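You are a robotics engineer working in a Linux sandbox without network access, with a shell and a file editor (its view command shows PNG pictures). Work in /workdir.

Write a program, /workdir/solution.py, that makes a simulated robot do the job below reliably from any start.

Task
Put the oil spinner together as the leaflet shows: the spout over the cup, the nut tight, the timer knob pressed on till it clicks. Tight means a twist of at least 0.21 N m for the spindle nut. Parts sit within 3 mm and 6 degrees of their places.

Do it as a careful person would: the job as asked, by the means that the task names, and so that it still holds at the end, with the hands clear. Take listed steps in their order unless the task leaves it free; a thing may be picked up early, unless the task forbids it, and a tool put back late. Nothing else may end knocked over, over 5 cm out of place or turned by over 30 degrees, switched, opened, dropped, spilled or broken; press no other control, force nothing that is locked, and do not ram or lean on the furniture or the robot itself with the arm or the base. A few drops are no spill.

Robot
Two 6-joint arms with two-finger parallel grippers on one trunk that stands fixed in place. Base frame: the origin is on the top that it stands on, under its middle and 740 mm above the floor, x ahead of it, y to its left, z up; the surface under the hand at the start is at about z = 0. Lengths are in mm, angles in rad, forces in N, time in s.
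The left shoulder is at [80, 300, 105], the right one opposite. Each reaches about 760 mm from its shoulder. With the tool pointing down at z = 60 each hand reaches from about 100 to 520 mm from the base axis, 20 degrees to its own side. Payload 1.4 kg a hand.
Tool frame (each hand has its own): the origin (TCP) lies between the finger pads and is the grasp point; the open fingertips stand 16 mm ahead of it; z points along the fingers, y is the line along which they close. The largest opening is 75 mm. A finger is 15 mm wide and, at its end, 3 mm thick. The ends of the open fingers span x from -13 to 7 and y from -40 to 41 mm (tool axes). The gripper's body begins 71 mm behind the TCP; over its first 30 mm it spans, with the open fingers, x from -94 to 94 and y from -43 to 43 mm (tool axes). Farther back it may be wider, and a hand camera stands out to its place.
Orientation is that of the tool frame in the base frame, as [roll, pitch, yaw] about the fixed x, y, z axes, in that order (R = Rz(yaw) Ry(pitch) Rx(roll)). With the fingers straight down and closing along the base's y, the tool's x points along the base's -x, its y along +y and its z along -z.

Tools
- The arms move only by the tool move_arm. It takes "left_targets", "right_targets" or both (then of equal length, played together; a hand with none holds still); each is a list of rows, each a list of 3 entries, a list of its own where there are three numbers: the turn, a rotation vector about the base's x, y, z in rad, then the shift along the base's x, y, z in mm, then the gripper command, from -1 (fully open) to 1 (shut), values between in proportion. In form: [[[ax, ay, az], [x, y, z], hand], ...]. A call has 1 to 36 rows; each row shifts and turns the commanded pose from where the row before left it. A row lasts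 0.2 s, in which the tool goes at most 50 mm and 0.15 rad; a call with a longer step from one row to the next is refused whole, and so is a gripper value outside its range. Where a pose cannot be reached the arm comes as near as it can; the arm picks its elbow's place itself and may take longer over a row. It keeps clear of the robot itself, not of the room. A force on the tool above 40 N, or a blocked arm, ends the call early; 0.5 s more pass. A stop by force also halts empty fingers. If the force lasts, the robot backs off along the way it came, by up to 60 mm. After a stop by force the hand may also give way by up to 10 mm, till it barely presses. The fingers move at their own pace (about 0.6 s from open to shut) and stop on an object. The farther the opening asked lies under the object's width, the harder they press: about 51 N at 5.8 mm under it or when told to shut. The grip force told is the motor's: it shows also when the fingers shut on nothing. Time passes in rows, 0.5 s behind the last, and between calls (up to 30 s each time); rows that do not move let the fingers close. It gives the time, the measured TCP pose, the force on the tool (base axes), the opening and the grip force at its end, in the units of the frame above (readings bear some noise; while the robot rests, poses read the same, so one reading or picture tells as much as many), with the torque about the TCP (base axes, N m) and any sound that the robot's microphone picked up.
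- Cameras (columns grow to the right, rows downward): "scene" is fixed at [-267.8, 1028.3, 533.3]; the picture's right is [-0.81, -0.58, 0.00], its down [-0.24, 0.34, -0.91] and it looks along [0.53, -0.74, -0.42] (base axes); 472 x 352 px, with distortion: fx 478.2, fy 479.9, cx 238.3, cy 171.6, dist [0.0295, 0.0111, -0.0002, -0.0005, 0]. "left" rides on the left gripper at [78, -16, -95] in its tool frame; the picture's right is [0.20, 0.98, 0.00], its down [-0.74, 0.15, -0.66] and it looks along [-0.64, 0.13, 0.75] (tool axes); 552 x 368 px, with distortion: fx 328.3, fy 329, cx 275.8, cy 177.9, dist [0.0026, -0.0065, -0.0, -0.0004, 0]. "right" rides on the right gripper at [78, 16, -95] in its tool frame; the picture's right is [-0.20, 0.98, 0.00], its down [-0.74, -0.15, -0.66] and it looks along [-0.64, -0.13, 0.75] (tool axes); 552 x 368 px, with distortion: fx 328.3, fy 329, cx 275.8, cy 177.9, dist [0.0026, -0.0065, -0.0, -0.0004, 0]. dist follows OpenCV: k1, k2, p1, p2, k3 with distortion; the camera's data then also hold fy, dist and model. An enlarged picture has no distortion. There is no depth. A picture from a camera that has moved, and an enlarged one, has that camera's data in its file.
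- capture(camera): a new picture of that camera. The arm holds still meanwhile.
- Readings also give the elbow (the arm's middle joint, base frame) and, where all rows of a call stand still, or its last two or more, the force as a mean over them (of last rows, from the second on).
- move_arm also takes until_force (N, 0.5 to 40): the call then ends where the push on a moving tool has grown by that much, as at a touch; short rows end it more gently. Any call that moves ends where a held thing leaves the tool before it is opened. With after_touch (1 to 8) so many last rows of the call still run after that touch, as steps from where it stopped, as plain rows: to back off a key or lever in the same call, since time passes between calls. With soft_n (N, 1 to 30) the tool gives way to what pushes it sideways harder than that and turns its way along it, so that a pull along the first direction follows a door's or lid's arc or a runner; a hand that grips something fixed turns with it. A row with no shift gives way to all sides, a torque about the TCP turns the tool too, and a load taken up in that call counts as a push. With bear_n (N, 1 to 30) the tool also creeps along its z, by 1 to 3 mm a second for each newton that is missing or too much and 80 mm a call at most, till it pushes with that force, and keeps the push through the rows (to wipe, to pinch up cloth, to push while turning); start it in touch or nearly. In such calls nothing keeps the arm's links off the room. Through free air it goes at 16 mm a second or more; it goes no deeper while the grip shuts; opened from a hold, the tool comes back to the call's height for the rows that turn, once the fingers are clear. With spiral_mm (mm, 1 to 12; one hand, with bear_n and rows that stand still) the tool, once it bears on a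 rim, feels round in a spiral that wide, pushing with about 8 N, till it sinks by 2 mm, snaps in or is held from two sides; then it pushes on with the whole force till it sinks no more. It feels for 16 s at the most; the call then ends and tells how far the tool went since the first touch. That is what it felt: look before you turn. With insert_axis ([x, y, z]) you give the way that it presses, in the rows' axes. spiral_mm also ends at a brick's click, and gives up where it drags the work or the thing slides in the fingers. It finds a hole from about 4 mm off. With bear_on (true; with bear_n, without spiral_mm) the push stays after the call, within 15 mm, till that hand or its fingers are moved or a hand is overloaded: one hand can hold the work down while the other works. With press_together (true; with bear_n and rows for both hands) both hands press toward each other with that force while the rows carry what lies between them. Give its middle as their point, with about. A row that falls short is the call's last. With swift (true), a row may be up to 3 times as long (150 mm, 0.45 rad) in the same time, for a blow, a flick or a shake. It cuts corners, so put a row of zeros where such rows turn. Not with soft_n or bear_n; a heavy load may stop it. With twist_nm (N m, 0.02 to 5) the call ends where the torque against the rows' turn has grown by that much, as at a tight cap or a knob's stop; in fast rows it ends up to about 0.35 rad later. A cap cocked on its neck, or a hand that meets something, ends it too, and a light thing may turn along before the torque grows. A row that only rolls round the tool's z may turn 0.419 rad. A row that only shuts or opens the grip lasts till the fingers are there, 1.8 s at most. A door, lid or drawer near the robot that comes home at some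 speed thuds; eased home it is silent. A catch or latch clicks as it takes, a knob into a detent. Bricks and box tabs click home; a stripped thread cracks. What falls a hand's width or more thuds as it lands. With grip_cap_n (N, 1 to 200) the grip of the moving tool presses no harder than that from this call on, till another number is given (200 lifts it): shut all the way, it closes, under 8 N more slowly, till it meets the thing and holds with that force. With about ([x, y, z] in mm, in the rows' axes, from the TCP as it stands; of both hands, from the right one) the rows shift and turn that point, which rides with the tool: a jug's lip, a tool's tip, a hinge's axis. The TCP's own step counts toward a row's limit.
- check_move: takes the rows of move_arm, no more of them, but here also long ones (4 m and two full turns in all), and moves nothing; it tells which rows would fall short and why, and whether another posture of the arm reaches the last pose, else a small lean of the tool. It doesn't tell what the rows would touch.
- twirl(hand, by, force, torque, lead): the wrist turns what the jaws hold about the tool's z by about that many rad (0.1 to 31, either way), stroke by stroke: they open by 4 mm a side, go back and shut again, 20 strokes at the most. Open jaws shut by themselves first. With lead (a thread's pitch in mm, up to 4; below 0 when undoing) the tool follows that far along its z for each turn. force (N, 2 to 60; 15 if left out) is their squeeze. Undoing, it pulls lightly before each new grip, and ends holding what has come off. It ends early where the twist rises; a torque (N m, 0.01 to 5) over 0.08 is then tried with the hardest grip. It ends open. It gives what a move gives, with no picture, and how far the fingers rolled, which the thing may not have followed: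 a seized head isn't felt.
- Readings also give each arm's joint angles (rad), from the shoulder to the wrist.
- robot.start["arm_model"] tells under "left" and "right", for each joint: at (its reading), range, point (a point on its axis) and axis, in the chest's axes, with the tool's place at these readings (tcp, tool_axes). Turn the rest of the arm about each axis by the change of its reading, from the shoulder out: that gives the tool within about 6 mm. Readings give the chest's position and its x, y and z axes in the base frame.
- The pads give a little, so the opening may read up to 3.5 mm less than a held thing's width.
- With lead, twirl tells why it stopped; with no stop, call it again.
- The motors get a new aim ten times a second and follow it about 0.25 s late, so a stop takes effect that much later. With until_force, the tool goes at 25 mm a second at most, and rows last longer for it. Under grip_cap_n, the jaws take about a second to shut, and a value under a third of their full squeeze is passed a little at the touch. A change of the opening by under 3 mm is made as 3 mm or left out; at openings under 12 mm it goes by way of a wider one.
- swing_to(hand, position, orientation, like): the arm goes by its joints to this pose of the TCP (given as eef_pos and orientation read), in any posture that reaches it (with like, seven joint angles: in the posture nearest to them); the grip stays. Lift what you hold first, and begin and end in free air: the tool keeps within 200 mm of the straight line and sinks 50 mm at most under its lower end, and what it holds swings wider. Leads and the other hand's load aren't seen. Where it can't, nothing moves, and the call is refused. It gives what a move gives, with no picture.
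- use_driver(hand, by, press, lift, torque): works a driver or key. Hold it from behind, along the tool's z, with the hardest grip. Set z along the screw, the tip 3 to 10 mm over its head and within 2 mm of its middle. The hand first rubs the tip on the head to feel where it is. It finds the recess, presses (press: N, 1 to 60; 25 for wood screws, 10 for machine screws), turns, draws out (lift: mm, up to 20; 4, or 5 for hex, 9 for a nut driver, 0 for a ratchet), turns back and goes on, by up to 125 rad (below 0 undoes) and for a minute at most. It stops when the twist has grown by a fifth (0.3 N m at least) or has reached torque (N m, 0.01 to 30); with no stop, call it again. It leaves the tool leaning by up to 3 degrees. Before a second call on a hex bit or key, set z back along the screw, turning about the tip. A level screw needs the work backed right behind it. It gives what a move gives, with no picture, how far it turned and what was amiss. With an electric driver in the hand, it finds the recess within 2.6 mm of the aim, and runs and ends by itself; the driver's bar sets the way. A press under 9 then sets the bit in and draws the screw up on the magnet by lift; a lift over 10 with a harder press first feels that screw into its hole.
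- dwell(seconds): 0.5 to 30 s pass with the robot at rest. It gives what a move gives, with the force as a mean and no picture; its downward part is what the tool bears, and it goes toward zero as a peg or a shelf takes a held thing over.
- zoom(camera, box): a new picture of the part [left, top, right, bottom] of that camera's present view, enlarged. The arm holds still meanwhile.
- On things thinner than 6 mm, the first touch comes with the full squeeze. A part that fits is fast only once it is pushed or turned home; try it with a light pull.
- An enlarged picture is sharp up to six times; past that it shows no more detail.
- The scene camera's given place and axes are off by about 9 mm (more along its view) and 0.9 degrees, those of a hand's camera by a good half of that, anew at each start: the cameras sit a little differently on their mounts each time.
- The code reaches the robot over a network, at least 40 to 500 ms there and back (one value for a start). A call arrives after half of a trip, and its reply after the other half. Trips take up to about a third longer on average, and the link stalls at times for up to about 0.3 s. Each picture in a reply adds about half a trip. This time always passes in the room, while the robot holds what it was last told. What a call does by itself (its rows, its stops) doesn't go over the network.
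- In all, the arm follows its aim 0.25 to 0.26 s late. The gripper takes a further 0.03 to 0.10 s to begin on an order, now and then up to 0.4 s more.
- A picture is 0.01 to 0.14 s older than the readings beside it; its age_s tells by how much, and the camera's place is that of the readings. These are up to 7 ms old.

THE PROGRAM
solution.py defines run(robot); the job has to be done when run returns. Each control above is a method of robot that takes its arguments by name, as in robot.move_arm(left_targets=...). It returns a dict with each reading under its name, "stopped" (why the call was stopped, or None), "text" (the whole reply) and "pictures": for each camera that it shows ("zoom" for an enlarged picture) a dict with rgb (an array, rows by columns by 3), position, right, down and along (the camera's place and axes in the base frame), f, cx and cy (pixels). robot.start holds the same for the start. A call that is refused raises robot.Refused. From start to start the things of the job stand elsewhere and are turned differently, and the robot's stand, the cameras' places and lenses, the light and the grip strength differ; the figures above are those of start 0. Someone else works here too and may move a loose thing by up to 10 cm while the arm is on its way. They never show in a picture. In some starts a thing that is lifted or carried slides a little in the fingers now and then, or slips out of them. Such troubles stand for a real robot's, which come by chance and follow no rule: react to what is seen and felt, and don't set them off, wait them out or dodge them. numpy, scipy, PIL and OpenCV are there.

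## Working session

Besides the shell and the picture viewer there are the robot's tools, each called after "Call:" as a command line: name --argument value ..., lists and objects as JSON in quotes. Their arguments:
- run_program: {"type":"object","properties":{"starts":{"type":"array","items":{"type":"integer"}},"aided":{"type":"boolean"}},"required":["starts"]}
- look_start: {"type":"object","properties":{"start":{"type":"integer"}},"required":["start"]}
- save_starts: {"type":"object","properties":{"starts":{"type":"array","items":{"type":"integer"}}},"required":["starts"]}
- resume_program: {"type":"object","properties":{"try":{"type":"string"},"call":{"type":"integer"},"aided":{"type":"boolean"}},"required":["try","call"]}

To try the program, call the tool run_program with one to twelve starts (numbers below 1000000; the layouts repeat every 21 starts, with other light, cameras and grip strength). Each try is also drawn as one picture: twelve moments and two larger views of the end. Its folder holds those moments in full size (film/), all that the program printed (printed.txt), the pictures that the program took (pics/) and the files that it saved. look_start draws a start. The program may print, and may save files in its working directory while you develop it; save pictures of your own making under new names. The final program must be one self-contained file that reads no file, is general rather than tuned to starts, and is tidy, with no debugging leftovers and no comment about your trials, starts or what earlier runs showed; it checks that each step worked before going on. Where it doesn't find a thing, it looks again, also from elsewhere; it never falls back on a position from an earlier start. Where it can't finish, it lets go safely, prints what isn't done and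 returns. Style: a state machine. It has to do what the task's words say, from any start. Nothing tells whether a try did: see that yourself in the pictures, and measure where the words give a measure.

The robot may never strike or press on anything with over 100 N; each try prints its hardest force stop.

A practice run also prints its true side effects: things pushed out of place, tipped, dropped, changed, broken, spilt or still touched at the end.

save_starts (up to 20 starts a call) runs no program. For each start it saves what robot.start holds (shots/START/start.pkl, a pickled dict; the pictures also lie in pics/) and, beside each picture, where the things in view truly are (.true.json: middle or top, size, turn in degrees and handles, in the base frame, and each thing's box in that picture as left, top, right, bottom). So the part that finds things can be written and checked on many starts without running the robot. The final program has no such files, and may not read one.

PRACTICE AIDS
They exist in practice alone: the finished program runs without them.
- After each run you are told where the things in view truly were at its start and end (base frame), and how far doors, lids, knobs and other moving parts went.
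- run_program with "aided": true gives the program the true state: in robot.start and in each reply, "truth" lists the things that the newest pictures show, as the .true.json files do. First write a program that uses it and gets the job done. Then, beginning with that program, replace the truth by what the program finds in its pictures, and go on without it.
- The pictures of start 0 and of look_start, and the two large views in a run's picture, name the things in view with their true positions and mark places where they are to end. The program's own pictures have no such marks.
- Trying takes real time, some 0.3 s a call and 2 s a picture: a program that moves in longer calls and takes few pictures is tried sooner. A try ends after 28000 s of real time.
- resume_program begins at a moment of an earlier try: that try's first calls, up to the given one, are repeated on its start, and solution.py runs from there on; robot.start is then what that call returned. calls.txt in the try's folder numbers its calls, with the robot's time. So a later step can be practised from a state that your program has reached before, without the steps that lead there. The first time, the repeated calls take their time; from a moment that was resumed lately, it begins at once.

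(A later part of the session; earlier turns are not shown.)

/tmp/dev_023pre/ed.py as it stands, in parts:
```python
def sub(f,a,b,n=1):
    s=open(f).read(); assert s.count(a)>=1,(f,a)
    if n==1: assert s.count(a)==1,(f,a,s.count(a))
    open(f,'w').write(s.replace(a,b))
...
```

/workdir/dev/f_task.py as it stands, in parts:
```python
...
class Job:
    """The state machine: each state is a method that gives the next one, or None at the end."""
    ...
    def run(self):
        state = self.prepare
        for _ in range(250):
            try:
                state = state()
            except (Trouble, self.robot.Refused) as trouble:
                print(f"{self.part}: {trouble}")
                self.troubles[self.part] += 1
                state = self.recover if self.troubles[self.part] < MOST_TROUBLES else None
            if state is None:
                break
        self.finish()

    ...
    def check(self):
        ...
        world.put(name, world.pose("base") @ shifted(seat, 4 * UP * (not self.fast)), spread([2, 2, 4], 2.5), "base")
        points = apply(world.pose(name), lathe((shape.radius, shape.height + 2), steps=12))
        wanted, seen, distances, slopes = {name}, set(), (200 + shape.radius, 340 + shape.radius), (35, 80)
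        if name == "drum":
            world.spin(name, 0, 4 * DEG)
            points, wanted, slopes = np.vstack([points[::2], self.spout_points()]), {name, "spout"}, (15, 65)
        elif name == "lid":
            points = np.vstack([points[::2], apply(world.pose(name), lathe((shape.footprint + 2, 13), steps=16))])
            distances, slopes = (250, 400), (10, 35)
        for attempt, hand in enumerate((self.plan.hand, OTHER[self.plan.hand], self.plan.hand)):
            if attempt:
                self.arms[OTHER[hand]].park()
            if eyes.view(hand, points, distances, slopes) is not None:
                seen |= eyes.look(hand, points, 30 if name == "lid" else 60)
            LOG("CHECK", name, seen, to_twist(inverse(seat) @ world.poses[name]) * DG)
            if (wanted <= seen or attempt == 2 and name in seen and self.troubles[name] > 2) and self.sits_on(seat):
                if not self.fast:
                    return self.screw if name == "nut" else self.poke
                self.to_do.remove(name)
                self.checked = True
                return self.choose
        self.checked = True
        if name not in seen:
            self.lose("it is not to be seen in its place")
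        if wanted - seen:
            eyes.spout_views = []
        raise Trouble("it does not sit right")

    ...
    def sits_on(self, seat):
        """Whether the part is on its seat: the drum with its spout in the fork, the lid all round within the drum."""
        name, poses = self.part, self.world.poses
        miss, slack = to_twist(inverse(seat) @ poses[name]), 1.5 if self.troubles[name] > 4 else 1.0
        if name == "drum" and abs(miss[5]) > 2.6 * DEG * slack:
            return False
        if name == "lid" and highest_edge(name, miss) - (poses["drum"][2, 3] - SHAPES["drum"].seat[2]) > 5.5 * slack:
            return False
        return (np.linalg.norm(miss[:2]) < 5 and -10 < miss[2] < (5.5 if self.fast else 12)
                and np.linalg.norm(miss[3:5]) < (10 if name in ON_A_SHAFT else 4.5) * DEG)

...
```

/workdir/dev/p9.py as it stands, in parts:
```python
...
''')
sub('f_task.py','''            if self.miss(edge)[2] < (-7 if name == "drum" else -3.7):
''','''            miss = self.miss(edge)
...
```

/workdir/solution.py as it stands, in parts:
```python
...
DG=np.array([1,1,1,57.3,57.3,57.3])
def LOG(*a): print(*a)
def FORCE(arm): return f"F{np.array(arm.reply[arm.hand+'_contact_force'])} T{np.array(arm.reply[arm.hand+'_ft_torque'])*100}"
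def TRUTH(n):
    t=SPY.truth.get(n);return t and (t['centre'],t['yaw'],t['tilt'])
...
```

```bash
cd /workdir/dev; cat > p10.py <<'EOF'
from ed import *
sub('f_task.py','distances, slopes = (250, 400), (10, 35)','distances, slopes = (230, 380), (28, 58)')
sub('f_task.py','> 5.5 * slack:','> 6.5 * slack:')
sub('f_task.py','''                print(f"{self.part}: {trouble}")''','''                print(f"{self.part}, {state.__name__}: {trouble}")''')
sub('f_task.py','''                self.to_do.remove(name)
''','''                print(f"{name}: in place")
                self.to_do.remove(name)
''')
EOF
python3 p10.py; cat > ../tidy.sh <<'EOF'
#!/bin/bash
cd /workdir/dev; (cat a_core.py b_shapes.py b_vision.py c_world.py d_motion.py e_eyes.py e_plan.py f_task.py | grep -vE '^\s*LOG\('; printf '\n\ndef run(robot):\n    Job(robot).run()\n') > /workdir/solution.py
python3 -m py_compile /workdir/solution.py && python3 lint.py; grep -nE "LOG|DG|FORCE|TRUTH" /workdir/solution.py
EOF
chmod +x ../tidy.sh; ../tidy.sh; cd ..; python3 -m pyflakes solution.py 2>/dev/null | head; awk 'length>125' solution.py | wc -l; wc -l solution.py; cat dev/d_motion.py | grep -v "LOG("
```

```text
unused []
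881:NUDGE = 1e-4
882:NUDGES = NUDGE * np.vstack([np.zeros(6), np.eye(6)])
923:    heights = apply(world.forward(hand, q[..., None, :] + NUDGES), [point])[..., 0, 2]
924:    return (heights[..., :1] - heights[..., 1:]) / NUDGE / 1000 / STIFFNESS
961:        values = measure(self.world.forward(self.hand, self.joints + NUDGES))
962:        return values[0], (values[1:] - values[0]).T / NUDGE
1
2483 solution.py


# ---------------------------------------------------------------- moving

STIFFNESS = np.array([80.0, 80.0, 80.0, 10.0, 10.0, 10.0])
FRICTION = np.array([4.5, 4.5, 4.5, 9.0, 8.5, 11.0]) / 1000
FRICTION_PER_TORQUE = np.array([0.0, 1.9, 1.85, 6.0, 15.0, 0.0]) / 1000
JOINT_SCATTER = 0.003
MOST_BIAS = 0.055
NUDGE = 1e-4
NUDGES = NUDGE * np.vstack([np.zeros(6), np.eye(6)])
JOINT_CHOICES = np.arange(1, 64)[:, None] >> np.arange(6) & 1


class Trouble(Exception):
    """A step did not go as planned."""


def joint_reading(hand, reply):
    """The joint angles; the reading of the pose tells them more finely than their own."""
    raw, side = reply[hand + "_joint angles"], SIDE[hand]
    coarse = np.array([-side * raw[0], raw[1], raw[3], raw[4], side * (raw[5] - PI / 2), side * raw[6]])
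    fine = solve(hand, tool_reading(hand, reply))
    return fine if abs(fine - coarse).max() < 0.01 else coarse


def tool_reading(hand, reply):
    return frame(reply[hand + "_eef_pos"], Rotation.from_euler("xyz", reply[hand + "_orientation"]).as_matrix())


def between(start, end, count):
    """Poses on the straight way from one pose to another."""
    shares = np.linspace(0, 1, count)[:, None]
    spin = Rotation.from_matrix(end[:3, :3] @ start[:3, :3].T).as_rotvec()
    return frame(start[:3, 3] + shares * (end[:3, 3] - start[:3, 3]),
                 Rotation.from_rotvec(shares * spin).as_matrix() @ start[:3, :3])


def offset(poses, goal):
    """How far poses are from a goal: the shift of the origin and the turn, in the outer frame's axes."""
    spin = Rotation.from_matrix(poses[..., :3, :3] @ goal[:3, :3].T).as_rotvec()
    return np.concatenate([poses[..., :3, 3] - goal[:3, 3], spin], -1)


def steps_of(poses):
    return (Rotation.from_matrix(poses[1:, :3, :3] @ np.swapaxes(poses[:-1, :3, :3], 1, 2)).as_rotvec(),
            np.diff(poses[:, :3, 3], axis=0))


def lead_per_newton(world, hand, q, point):
    """How far commands must lead joint angles for a point of the tool to press straight down."""
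    heights = apply(world.forward(hand, q[..., None, :] + NUDGES), [point])[..., 0, 2]
    return (heights[..., :1] - heights[..., 1:]) / NUDGE / 1000 / STIFFNESS


class Arm:
    """One arm. Its joints are soft and sticky, so each command leads the wanted angle by the friction."""

    def __init__(self, hand, robot, world, rng):
        self.hand, self.robot, self.world, self.rng = hand, robot, world, rng
        self.command = world.joints[hand].copy()
        self.bias, self.extra_friction, self.command_doubt = np.zeros((3, 6))
        self.sounds, self.adrift = "", False
        self.grip, self.touching, self.leaning = -1.0, False, 0
        self.reply = robot.start
        self.home = home(hand)

    @property
    def joints(self):
        return self.world.joints[self.hand]

    @property
    def tool(self):
        return self.world.tool(self.hand)

    @property
    def gap(self):
        return self.world.gap[self.hand]

    def solve(self, pose):
        return self.world.solve(self.hand, pose)

    def yielding(self, q):
        """How far a command must lead the joints to bear the load, and how much more it takes to move them."""
        bare, loaded = (gravity_torques(self.hand, q, load) for load in ((0, np.zeros(3)), self.world.load(self.hand)))
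        return self.bias + (bare - loaded) / STIFFNESS, FRICTION + FRICTION_PER_TORQUE * abs(loaded) + self.extra_friction

    def slopes(self, measure):
        """Some measure of the tool's pose, and how it changes with each joint."""
        values = measure(self.world.forward(self.hand, self.joints + NUDGES))
        return values[0], (values[1:] - values[0]).T / NUDGE

    def note(self, reply):
        self.reply = reply
        self.sounds += " ".join(re.findall(r"heard: (.*)", reply["text"]))
        for hand in HANDS:
            self.world.read(hand, joint_reading(hand, reply), reply[hand + "_finger_gap"])

    def send(self, commands, **options):
        """Plays joint commands."""
        commands = np.vstack([self.command, np.clip(commands, JOINT_LOW + 0.003, JOINT_HIGH - 0.003)])
        rows, aims = [], []
        for index, (spin, shift) in enumerate(zip(*steps_of(forward(self.hand, commands)))):
            parts = int(max(np.linalg.norm(spin) / 0.148, np.linalg.norm(shift) / 49)) + 1
            rows += [[(spin / parts).tolist(), (shift / parts).tolist(), self.grip]] * parts
            aims += list(np.linspace(commands[index], commands[index + 1], parts + 1)[1:])
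        before = self.joints
        for first in range(0, len(rows), 36):
            self.note(self.robot.move_arm(**{self.hand + "_targets": rows[first:first + 36]}, **options))
            text = self.reply["text"]
            self.command = aims[first:first + 36][-1]
            short = re.search(r"out of reach.*?row (\d+)", text)
            if self.reply["stopped"] or short:
                self.command = aims[first + int(short[1]) - 1] if short else self.joints + self.yielding(self.joints)[0]
                self.command_doubt[:], self.adrift = 0.04 ** 2, True
                raise Trouble(f"the {self.hand} arm stopped: {self.reply['stopped'] or 'out of reach'}")
            leant = re.search(self.hand + r" [\w ]*leant on something, up to (\d+)", text)
            if leant and int(leant[1]) > self.leaning + 2:
                self.leaning = int(leant[1])
                raise Trouble(f"the {self.hand} arm met something")
            self.leaning *= bool(leant)
        if not self.touching:
            self.learn(commands, self.joints - before)

    def learn(self, commands, moved):
        """Learns from the lag that a free move has left. After a stop, the robot's own aim is what is in doubt."""
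        way = np.zeros(6)
        for step in np.diff(commands, axis=0):
            way = np.where(abs(step) > 0.001, np.sign(step), way)
        sag, friction = self.yielding(self.joints)
        lag = self.command - self.joints - sag
        slid = moved * way > JOINT_SCATTER
        news = np.where(slid, lag - friction * way, lag - np.clip(lag, -friction, friction))
        blame = self.command_doubt / (self.command_doubt + 0.006 ** 2)
        self.command = self.command - blame * news
        self.command_doubt *= 1 - blame * slid
        self.bias = np.clip(self.bias + 0.3 * (1 - blame) * news, -MOST_BIAS, MOST_BIAS)
        self.adrift |= abs(self.bias).max() > 0.7 * MOST_BIAS
        self.extra_friction += 0.06 * (1 - blame) * slid * way * news.clip(-0.01, 0.01)
        self.extra_friction = self.extra_friction.clip(-0.6 * FRICTION, 3 * FRICTION)

    def commands_for(self, path, pace):
        """Commands that take the joints along a path at up to pace mm a row, eased at both ends."""
        spins, shifts = steps_of(forward(self.hand, path))
        cost = np.max([np.linalg.norm(spins, axis=1) * 310, np.linalg.norm(shifts, axis=1),
                       abs(np.diff(path, axis=0)).max(1) * 250], axis=0) / pace + 1e-6
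        marks = np.concatenate([[0], np.cumsum(cost)])
        count = int(np.ceil(marks[-1])) + 2
        index = np.arange(count)
        speed = np.minimum(np.minimum(index + 1, count - index), 3.0)
        times = np.concatenate([[0], np.cumsum(speed)]) / speed.sum() * marks[-1]
        wanted = np.column_stack([np.interp(times, marks, path[:, k]) for k in range(6)])
        still = np.ptp(path, axis=0) < JOINT_SCATTER
        wanted[:, still] = path[0, still]
        sag, friction = self.yielding(wanted)
        leads = [np.clip((self.command - wanted[0] - sag[0]) / friction[0], -1, 1) * ~still]
        for step in np.diff(wanted, axis=0):
            leads.append(np.clip(leads[-1] + step / 0.001, -1, 1))
        commands = wanted + sag + friction * leads
        return np.vstack([commands[1:], commands[-1]])

    def follow(self, path, pace=40.0, **options):
        self.send(self.commands_for(np.vstack([self.joints, path]), pace), **options)

    def twist(self, path, pace, torque):
        """Follows a path that turns what the fingers hold; tells whether a rise of the twist ended it."""
        try:
            self.follow(path, pace, twist_nm=torque)
        except Trouble:
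            if "left the tool" in (self.reply["stopped"] or "left the tool"):
                raise
            return True
        return False

    def line(self, pose, pace=15.0):
        path = self.solve(between(self.tool, pose, 12))[1:]
        if joint_room(path[2:]).min() < 0:
            raise Trouble(f"the {self.hand} arm cannot reach there")
        self.follow(path, pace)

    def settle(self, goal, tolerance, held=np.eye(4), tries=8):
        """Brings a frame that rides with the tool to a goal, within a tolerance (a twist) if it can.

        Every joint that moves comes to rest a little off, so the last corrections use as few as will do.
        """
        if np.linalg.norm(offset(self.tool @ held, goal) / np.maximum(spread(9, 5), tolerance)) > 1:
            self.line(goal @ inverse(held))
        for attempt in range(tries):
            miss, slopes = self.slopes(lambda tools: offset(tools @ held, goal) / tolerance)
            if miss @ miss < 1 + attempt / 8:
                return
            slopes = slopes * JOINT_CHOICES[:, None]
            back = np.swapaxes(slopes, 1, 2)
            steps = -np.linalg.solve(back @ slopes + 40 * np.eye(6), back @ miss[:, None])
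            left = ((miss + (slopes @ steps)[..., 0]) ** 2).sum(1) + JOINT_SCATTER ** 2 * (slopes ** 2).sum((1, 2))
            step = steps[np.argmin(left + 100 * (joint_room(self.joints + steps[..., 0]) < 0.004)), :, 0]
            sag, friction = self.yielding(self.joints)
            self.send([self.joints + step + sag + friction * np.sign(step.round(4))] * 2)

    def push(self, joints, point, force):
        """Presses a point of the tool straight down with some force, from joint angles at which it just touches."""
        lead = force * lead_per_newton(self.world, self.hand, joints, point)
        sag, friction = self.yielding(joints)
        command = joints + sag + lead + np.clip(lead, -friction, friction)
        self.send([(self.command + command) / 2, command, command])

    def open(self, gap=FULL_GAP):
        grip = float(np.clip(1 - 2 * gap / FULL_GAP, -1, 1))
        if grip != self.grip:
            self.grip = grip
            self.send([self.command])

    def close(self, force):
        self.grip = 1.0
        for _ in range(3):
            gap = self.gap
            self.send([self.command] * 2, grip_cap_n=float(force))
            if self.reply[self.hand + "_gripper_force"] > 0.6 * min(force, 40) or abs(self.gap - gap) < 0.3:
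                return

    def held(self):
        name = self.world.held(self.hand)
        return name and (name, self.world.poses[name])

    def waypoints(self, goal, floor, margin):
        """Free joint angles that may lie on a way to a goal, the shorter detours first."""
        start, held, count = self.joints, self.held(), 1500
        swing = self.rng.uniform(min(start[0], goal[0]) - 0.4, max(start[0], goal[0]) + 0.4, count)
        reach, heading = self.rng.uniform(150, 540, count), swing + self.rng.normal(0, 0.6, count)
        places = root(self.hand) + np.column_stack([reach * np.cos(swing), reach * np.sin(swing),
                                                    self.rng.uniform(20, 340, count)])
        if held:
            rot = inverse(held[1])[:3, :3]
            rot = turn(2, heading - np.arctan2(-rot[0, 1], rot[1, 1])) @ turn(1, -self.rng.normal(0, 0.1, count)) @ rot
        else:
            rot = attitude(heading, self.rng.uniform(0, 1.3, count))
        mixes = start + self.rng.random((count, 1)) * (goal - start) + self.rng.normal(0, 0.3, (count, 6))
        vias = np.vstack([self.solve(frame(places, rot)), mixes])
        vias = vias[joint_room(vias) > 0.08]
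        vias = vias[np.argsort(np.linalg.norm(vias - start, axis=1) + np.linalg.norm(vias - goal, axis=1))]
        vias = np.vstack([vias[:500], vias[500::5]])
        return vias[self.world.clearance(self.hand, vias, held=held, floor=floor) > margin + 4]

    def route(self, goal, floor, margin):
        """Joint poses that lead to a goal and keep a margin, but for near their ends; None if none are found."""
        start, held, world = self.joints, self.held(), self.world
        ends = np.array([start, goal])
        tight = world.clearance(self.hand, ends, held=held) - 2.5
        lowest = world.clearance(self.hand, ends, held=held, floor=1000.0) + 1000 - 2.5

        def advance(begin, end):
            """How far the straight way between two joint poses is free."""
            path = np.linspace(begin, end, int(abs(end - begin).max() / 0.045) + 3)[1:]
            gain = 40 * abs(path[:, None] - ends).max(-1)
            wanted = np.minimum(margin, (tight + gain).min(1))
            floors = np.minimum(floor, (lowest + gain).min(1) - wanted)
            free = world.clearance(self.hand, path, held=held, floor=floors[:, None]) >= wanted
            if held:
                tilts = tilt_of(world.forward(self.hand, np.vstack([start, path])) @ held[1])
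                free &= tilts[1:] < max(SHAPES[held[0]].most_tilt * DEG, tilts[0] + 5 * DEG)
            return np.vstack([begin, path])[np.argmin(np.append(free, False))]

        def joined(begin, end):
            return np.allclose(advance(begin, end), end)

        def grow(tree, aim):
            branch = min(tree, key=lambda way: np.linalg.norm(way[-1] - aim))
            tree.append(branch + [advance(branch[-1], aim)])
            return tree[-1]

        if joined(start, goal):
            return [start, goal]
        vias = self.waypoints(goal, floor, margin)
        for via in np.vstack([vias[:20], vias[20::max(len(vias) // 25, 1)]]):
            if joined(start, via) and joined(via, goal):
                return [start, via, goal]
        trees = [[start]], [[goal]]
        for index, via in enumerate(self.rng.permutation(vias)[:120]):
            first = grow(trees[index % 2], via)
            second = grow(trees[1 - index % 2], first[-1])
            if np.allclose(first[-1], second[-1]):
                way = second + first[-2::-1] if index % 2 else first + second[-2::-1]
                for here in range(len(way)):
                    skips = (there for there in range(len(way) - 1, here + 1, -1) if joined(way[here], way[there]))
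                    del way[here + 1:next(skips, here + 1)]
                return way
        return None

    def travel(self, goal):
        """Goes to joint angles through free air; tells whether it found a way."""
        route = self.route(goal, self.world.unexplored, 18) or self.route(goal, self.world.unexplored, 8)
        if not route:
            return False
        for corner in route[1:]:
            self.follow(np.linspace(self.joints, corner, 12)[1:], 28.0 if self.world.held(self.hand) else 42.0)
        if self.adrift and not self.held() and self.world.clearance(self.hand, self.joints[None])[0] > 35:
            self.anchor()
        return True

    def anchor(self):
        """Sets the robot's aim outright; since a stop it has been known only roughly."""
        pose, self.adrift = forward(self.hand, self.joints), False
        self.command, self.bias, self.command_doubt = self.joints.copy(), np.zeros(6), np.zeros(6)
        self.note(self.robot.swing_to(hand=self.hand, position=pose[:3, 3].tolist(),
                                      orientation=Rotation.from_matrix(pose[:3, :3]).as_euler("xyz").tolist(),
                                      like=list(self.reply[self.hand + "_joint angles"])))

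    def withdraw(self):
        """Backs away from what is near, by the freest of a few short ways."""
        for _ in range(4):
            start, tool = self.joints, self.tool
            if self.world.clearance(self.hand, start[None], held=self.held())[0] > 18:
                return
            shifts = [30 * (up * UP - back * tool[:3, 2]) for up, back in ((1, 0), (0.6, 0.6), (0, 1), (-0.3, 1.2))]
            paths = [self.solve(between(tool, shifted(tool, shift), 7)) for shift in shifts]
            paths += [np.linspace(start, start + step, 7) for step in ([0, -0.09, 0, 0, 0, 0], [0, 0, -0.1, 0, 0, 0])]
            paths = [path for path in paths if joint_room(path[3:]).min() > 0.005]
            if not paths:
                return
            free = [self.world.clearance(self.hand, path[1:], held=self.held()) for path in paths]
            self.follow(paths[int(np.argmax([row.min() + 0.2 * min(row[-1], 20) for row in free]))][1:], 12)

    def go(self, poses):
        """Goes to the first of some poses that leaves room enough, else to the roomiest; tells whether it could."""
        joints = self.solve(np.array(poses))
        free = np.minimum(self.world.clearance(self.hand, joints, held=self.held()), 400 * joint_room(joints))
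        best = free.clip(None, 20).argmax()
        return joint_room(joints[best]) > 0.01 and self.travel(joints[best])

    @property
    def parked(self):
        return abs(self.home - self.joints).max() < 0.1

    def park(self):
        if not self.parked and not self.travel(self.home):
            self.withdraw()
            if not self.travel(self.home):
                raise Trouble(f"the {self.hand} arm finds no way back")

    def clear_away(self):
        self.open(min(self.gap + 20, FULL_GAP))
        self.withdraw()
        self.park()
```

```bash
cd /workdir; cat dev/e_plan.py; grep -n "while " solution.py; ls runs | tail -20 | tr '\n' ' '; ls runs | sed 's/.*start//' | sort -n | uniq | tr '\n' ' '
```

```text
# ---------------------------------------------------------------- planning

HEADINGS = np.arange(-180, 180, 6) * DEG
APPROACH = 42.0
LIFT = 40.0
ENOUGH = 7.0
HARDEST_PUSH = 35


@dataclass
class Plan:
    """A hand, its pose in the part's frame, and a resting place on the way (None: straight to the seat)."""
    hand: str
    grasp: np.ndarray
    rest: np.ndarray = None
    margin: float = 0.0


def seat_of(name):
    """A part's final pose in the spinner's frame; the drum's spout points to the cup."""
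    return frame(SHAPES[name].seat, turn(2, PI))


def open_gap(name, slack):
    return min(SHAPES[name].grip_width + slack + (8 if name == "drum" else 0), FULL_GAP)


def grasps_of(name):
    """Tool poses in a part's frame, and their leans. Along a row they differ only by the part's symmetry."""
    shape = SHAPES[name]
    if name == "drum":
        lean, side, place = (a.reshape(-1, 1) for a in np.meshgrid(np.arange(40, 76, 5) * DEG, (1, -1), HEADINGS))
        pads = np.stack([shape.radius * np.cos(place), shape.radius * np.sin(place), shape.grip_height + 0 * place], -1)
        return frame(pads, attitude(place + side * 86 * DEG, lean)) @ frame(-PAD), lean[:, 0]
    lean, heading = np.meshgrid(np.arange(-55, 76, 5) * DEG, HEADINGS, indexing="ij")
    return frame(shape.grip_height * UP, attitude(heading, lean)) @ frame(-PAD), lean[:, 0]


def tipped(grasps, angle):
    """The turn of a part about its foot that makes the fingers lean more, which lets the arm reach farther."""
    axes = grasps[..., :3, :3]
    return frame(rot=axes @ turn(1, -angle) @ np.swapaxes(axes, -1, -2))


def longest_run(flags):
    """The start and length of the longest stretch of true flags on a ring."""
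    runs = [(np.argmin(np.append(np.roll(flags, -first), False)), first) for first in range(len(flags))]
    return max(runs)[::-1]


def roomiest(margins):
    """The index of a good margin on a ring that also has good neighbours."""
    return np.argmax(margins + gaussian_filter1d(margins.clip(0), 3, mode="wrap") * (margins > margins.max() - 3))


class Planner:
    """Chooses hands, grasps and resting places by the margin (mm) that they leave to obstacles and joint limits."""

    def __init__(self, world):
        self.world = world
        self.lay = {}

    def margins(self, hand, name, ways, gap, ground, allowance=0.0):
        """The least margin over several arrays of tool poses."""
        joints = [self.world.solve(hand, tools) for tools in ways]
        margin = np.minimum(100 * np.min([joint_room(q) for q in joints], axis=0), 22.0)
        for q in joints:
            fine = margin > 2
            margin[~fine] = 0
            if fine.any():
                free = self.world.clearance(hand, q[fine], gap, None, [name, OTHER[hand]], BOARD, ground - 9)
                margin[fine] = np.minimum(margin[fine], free + allowance)
        return margin

    def at_rest(self, hand, name, pose, grasps, own=True):
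        """Margins for taking a part from a place, or for setting it down there."""
        tools, gap = pose @ grasps, open_gap(name, 16)
        margin = self.margins(hand, name, [tools, tools @ frame(-APPROACH * UP), shifted(tools, LIFT * UP)], gap,
                              min(pose[2, 3], BOARD))
        if not own:
            return margin
        points, radii = gripper_spheres(gap, self.world.mounts[hand])
        return np.minimum(margin, 3 * solid_distance(apply(grasps[:, 0], points), radii, SHAPES[name].solids)[:, None])

    def at_seat(self, hand, name, grasps, tip=4 * DEG):
        """Margins for lowering a part into its seat. The drum may come in tipped; the knob's place is always narrow."""
        shape, seat = SHAPES[name], self.world.pose("base") @ seat_of(name)
        ways = [shifted(seat @ tipped(grasps, share * tip * (name == "drum")) @ grasps, rise * UP)
                for share, rise in zip((0, 0.5, 1), np.linspace(shape.fall, shape.hover + 8, 3))]
        return self.margins(hand, name, ways, open_gap(name, 4), 6, 6 * (name == "knob"))

    def later(self, name, work):
        """Does some planning work in the world as it will be when a part's turn comes."""
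        now = self.world.snapshot()
        for earlier in ORDER[:ORDER.index(name)]:
            self.world.put(earlier, self.world.pose("base") @ seat_of(earlier), np.zeros(6), "base")
        result = work()
        self.world.restore(now)
        return result

    def seating_pose(self, hand, name):
        """The best pose in which the held part can come to its seat, and its margin."""
        grasp = inverse(self.world.poses[name])
        if name == "drum":
            tips = np.arange(0, 11, 2) * DEG
            margins = np.concatenate([self.at_seat(hand, name, grasp[None], tip) for tip in tips])
            return seat_of(name) @ tipped(grasp, tips[margins.clip(None, 10).argmax()]), margins.max()
        spins = frame(rot=turn(2, np.arange(0, 360, 2) * DEG))
        margins = self.at_seat(hand, name, spins @ grasp)
        return seat_of(name) @ spins[roomiest(margins)], margins.max()

    def resting_poses(self, hand, name, rest):
        spins = frame(rot=turn(2, np.zeros(1) if name == "drum" else HEADINGS))
        return rest @ spins, self.at_rest(hand, name, rest, (spins @ inverse(self.world.poses[name]))[None], False)[0]

    def stroke(self):
        """The hand, lean and first and last heading of the longest clockwise sweep round the nut."""
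        options, leans = [], np.arange(20, 66, 5) * DEG
        lean, heading = np.meshgrid(leans, HEADINGS, indexing="ij")
        seat = self.world.position("base") + (SHAPES["nut"].seat[2] + SHAPES["nut"].grip_height) * UP
        tools = frame(seat, attitude(heading, lean)) @ frame(-PAD)
        for hand in HANDS:
            margins = self.margins(hand, "nut", [tools, shifted(tools, 8 * UP)], open_gap("nut", 14), 6)
            for row, margin in zip(leans, margins):
                first, count = longest_run(margin > 6)
                span = min(count - 1, 26) * 6 * DEG
                middle = HEADINGS[first] + (count - 1) * 3 * DEG
                options.append((span - 0.5 * row, hand, row, middle + span / 2, middle - span / 2))
        return max(options)[1:]

    def poke(self, top):
        """The hand and the tool axes with which shut fingertips best press down on a point."""
        heading, lean, roll = block(HEADINGS[::3], np.arange(10, 65, 5) * DEG, HEADINGS[::3]).T
        tools, options = frame(top, attitude(heading, lean) @ turn(2, roll)) @ frame(-FINGER_END), []
        for hand in HANDS:
            margin = self.margins(hand, "knob", [tools, shifted(tools, 15 * UP)], 0.0, 6)
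            for k in np.argsort(5 * lean - margin.clip(None, 12))[:40]:
                q = self.world.solve(hand, tools[k])
                command = q + HARDEST_PUSH * lead_per_newton(self.world, hand, q, FINGER_END)
                points, radii, _ = arm_spheres(hand, command[None], 0.0, self.world.mounts[hand])
                room = min((foot_distance(points) - radii).min(), 100 * joint_room(command))
                options.append((min(margin[k], room, 12) - 5 * lean[k], hand, tools[k, :3, :3]))
        return max(options, key=lambda option: option[0])[1:]

    def resting_places(self, name, lay):
        """Free poses where a part can be set down to be taken anew, the likelier ones first."""
        world, shape = self.world, SHAPES[name]
        places = block(np.arange(130, 480, 25), np.arange(-400, 440, 25), [BOARD / 2])
        poses = frame(places[np.argsort(np.hypot(places[:, 0] - 250, places[:, 1] - world.position("base")[1] / 2))])
        if name == "drum":
            places = lay[:3, 3] + block((0, -40), (0, -40, 40), [0])
            poses = frame(places[:, None], turn(2, np.arange(0, 360, 20) * DEG)).reshape(-1, 4, 4)
        skins = apply(poses, shape.skin)
        free = foot_distance(skins).min(1) - 10
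        for other in world.poses:
            if other != name:
                local = apply(inverse(world.pose(other)), skins)
                free = np.minimum(free, solid_distance(local, np.zeros(len(shape.skin)), SHAPES[other].solids))
        poses = poses[free > (12 if name == "drum" else 25)]
        return list(poses[:30] if name == "drum" else poses[:100:4])

    def ledges(self, name):
        """Raised places on the spinner from which the knob can be taken at a steep lean."""
        if name != "knob":
            return []
        corners = [[132, 15, 60], [132, -15, 60], [0, 0, SHAPES["lid"].seat[2] + SHAPES["lid"].height]]
        return [self.world.pose("base") @ frame(place) for place in corners[:2 + (self.world.carrier.get("lid") == "base")]]

    def plan(self, name, rested=False, shunned=()):
        """The best way to bring a part nearer to its seat; None if there is none."""
        grasps, leans = grasps_of(name)
        pose = self.world.pose(name)
        liking = -abs(leans / DEG - SHAPES[name].lean) * 0.08
        taking = {hand: self.at_rest(hand, name, pose, grasps) for hand in HANDS}
        from_seat = inverse(self.world.pose("base") @ seat_of(name)) @ pose
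        if name == "drum" and np.linalg.norm(from_seat[:2, 3]) < 12:
            taking = {hand: np.minimum(taking[hand], self.at_seat(hand, name, from_seat @ grasps)) for hand in HANDS}
            pose = self.lay[name]
        if max(margins.max() for margins in taking.values()) < 3:
            return None
        seating = self.later(name, lambda: {hand: self.at_seat(hand, name, grasps).max(1) for hand in HANDS})
        for hand, grasp in shunned:
            taking[hand][np.linalg.norm(grasps[..., :3, :3] - grasp[:3, :3], axis=(-1, -2)) < 0.5] -= 5

        def best(leaving, rest):
            options = []
            for hand in HANDS:
                margin = np.minimum(taking[hand].max(1), leaving[hand])
                row = np.argmax(margin + liking * (margin > ENOUGH) - 9 * (margin <= ENOUGH))
                options.append(Plan(hand, grasps[row, roomiest(taking[hand][row])], rest, margin[row]))
            return max(options, key=lambda option: option.margin)

        choice = best(seating, None)
        if choice.margin > (3 if rested else ENOUGH):
            return choice
        for rest in self.ledges(name) + self.resting_places(name, pose):
            if name != "drum" and np.linalg.norm((rest - pose)[:3, 3]) < 15:
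                continue
            onward = self.later(name, lambda: max(np.minimum(self.at_rest(hand, name, rest, grasps).max(1),
                                                             seating[hand]).max() for hand in HANDS))
            if onward > choice.margin + 1.5:
                option = best({hand: np.minimum(self.at_rest(hand, name, rest, grasps).max(1), 4 + onward)
                               for hand in HANDS}, rest)
                option.margin = min(option.margin, onward) - 1.5
                choice = max(choice, option, key=lambda plan: plan.margin)
            if choice.margin > min(11, max(row.max() for row in seating.values()) - 3):
                break
        return choice if choice.margin > 1.5 else None
020_start8 021_start20 021_start23 021_start27 021_start28 021_start34 021_start36 021_start38 022_start24 022_start26 022_start29 022_start34 022_start35 022_start36 022_start39 022_start40 022_start41 022_start42 022_start43 022_start52 0 1 2 3 5 6 7 8 10 13 14 15 17 18 19 20 23 24 26 27 28 29 34 35 36 38 39 40 41 42 43 52 
```

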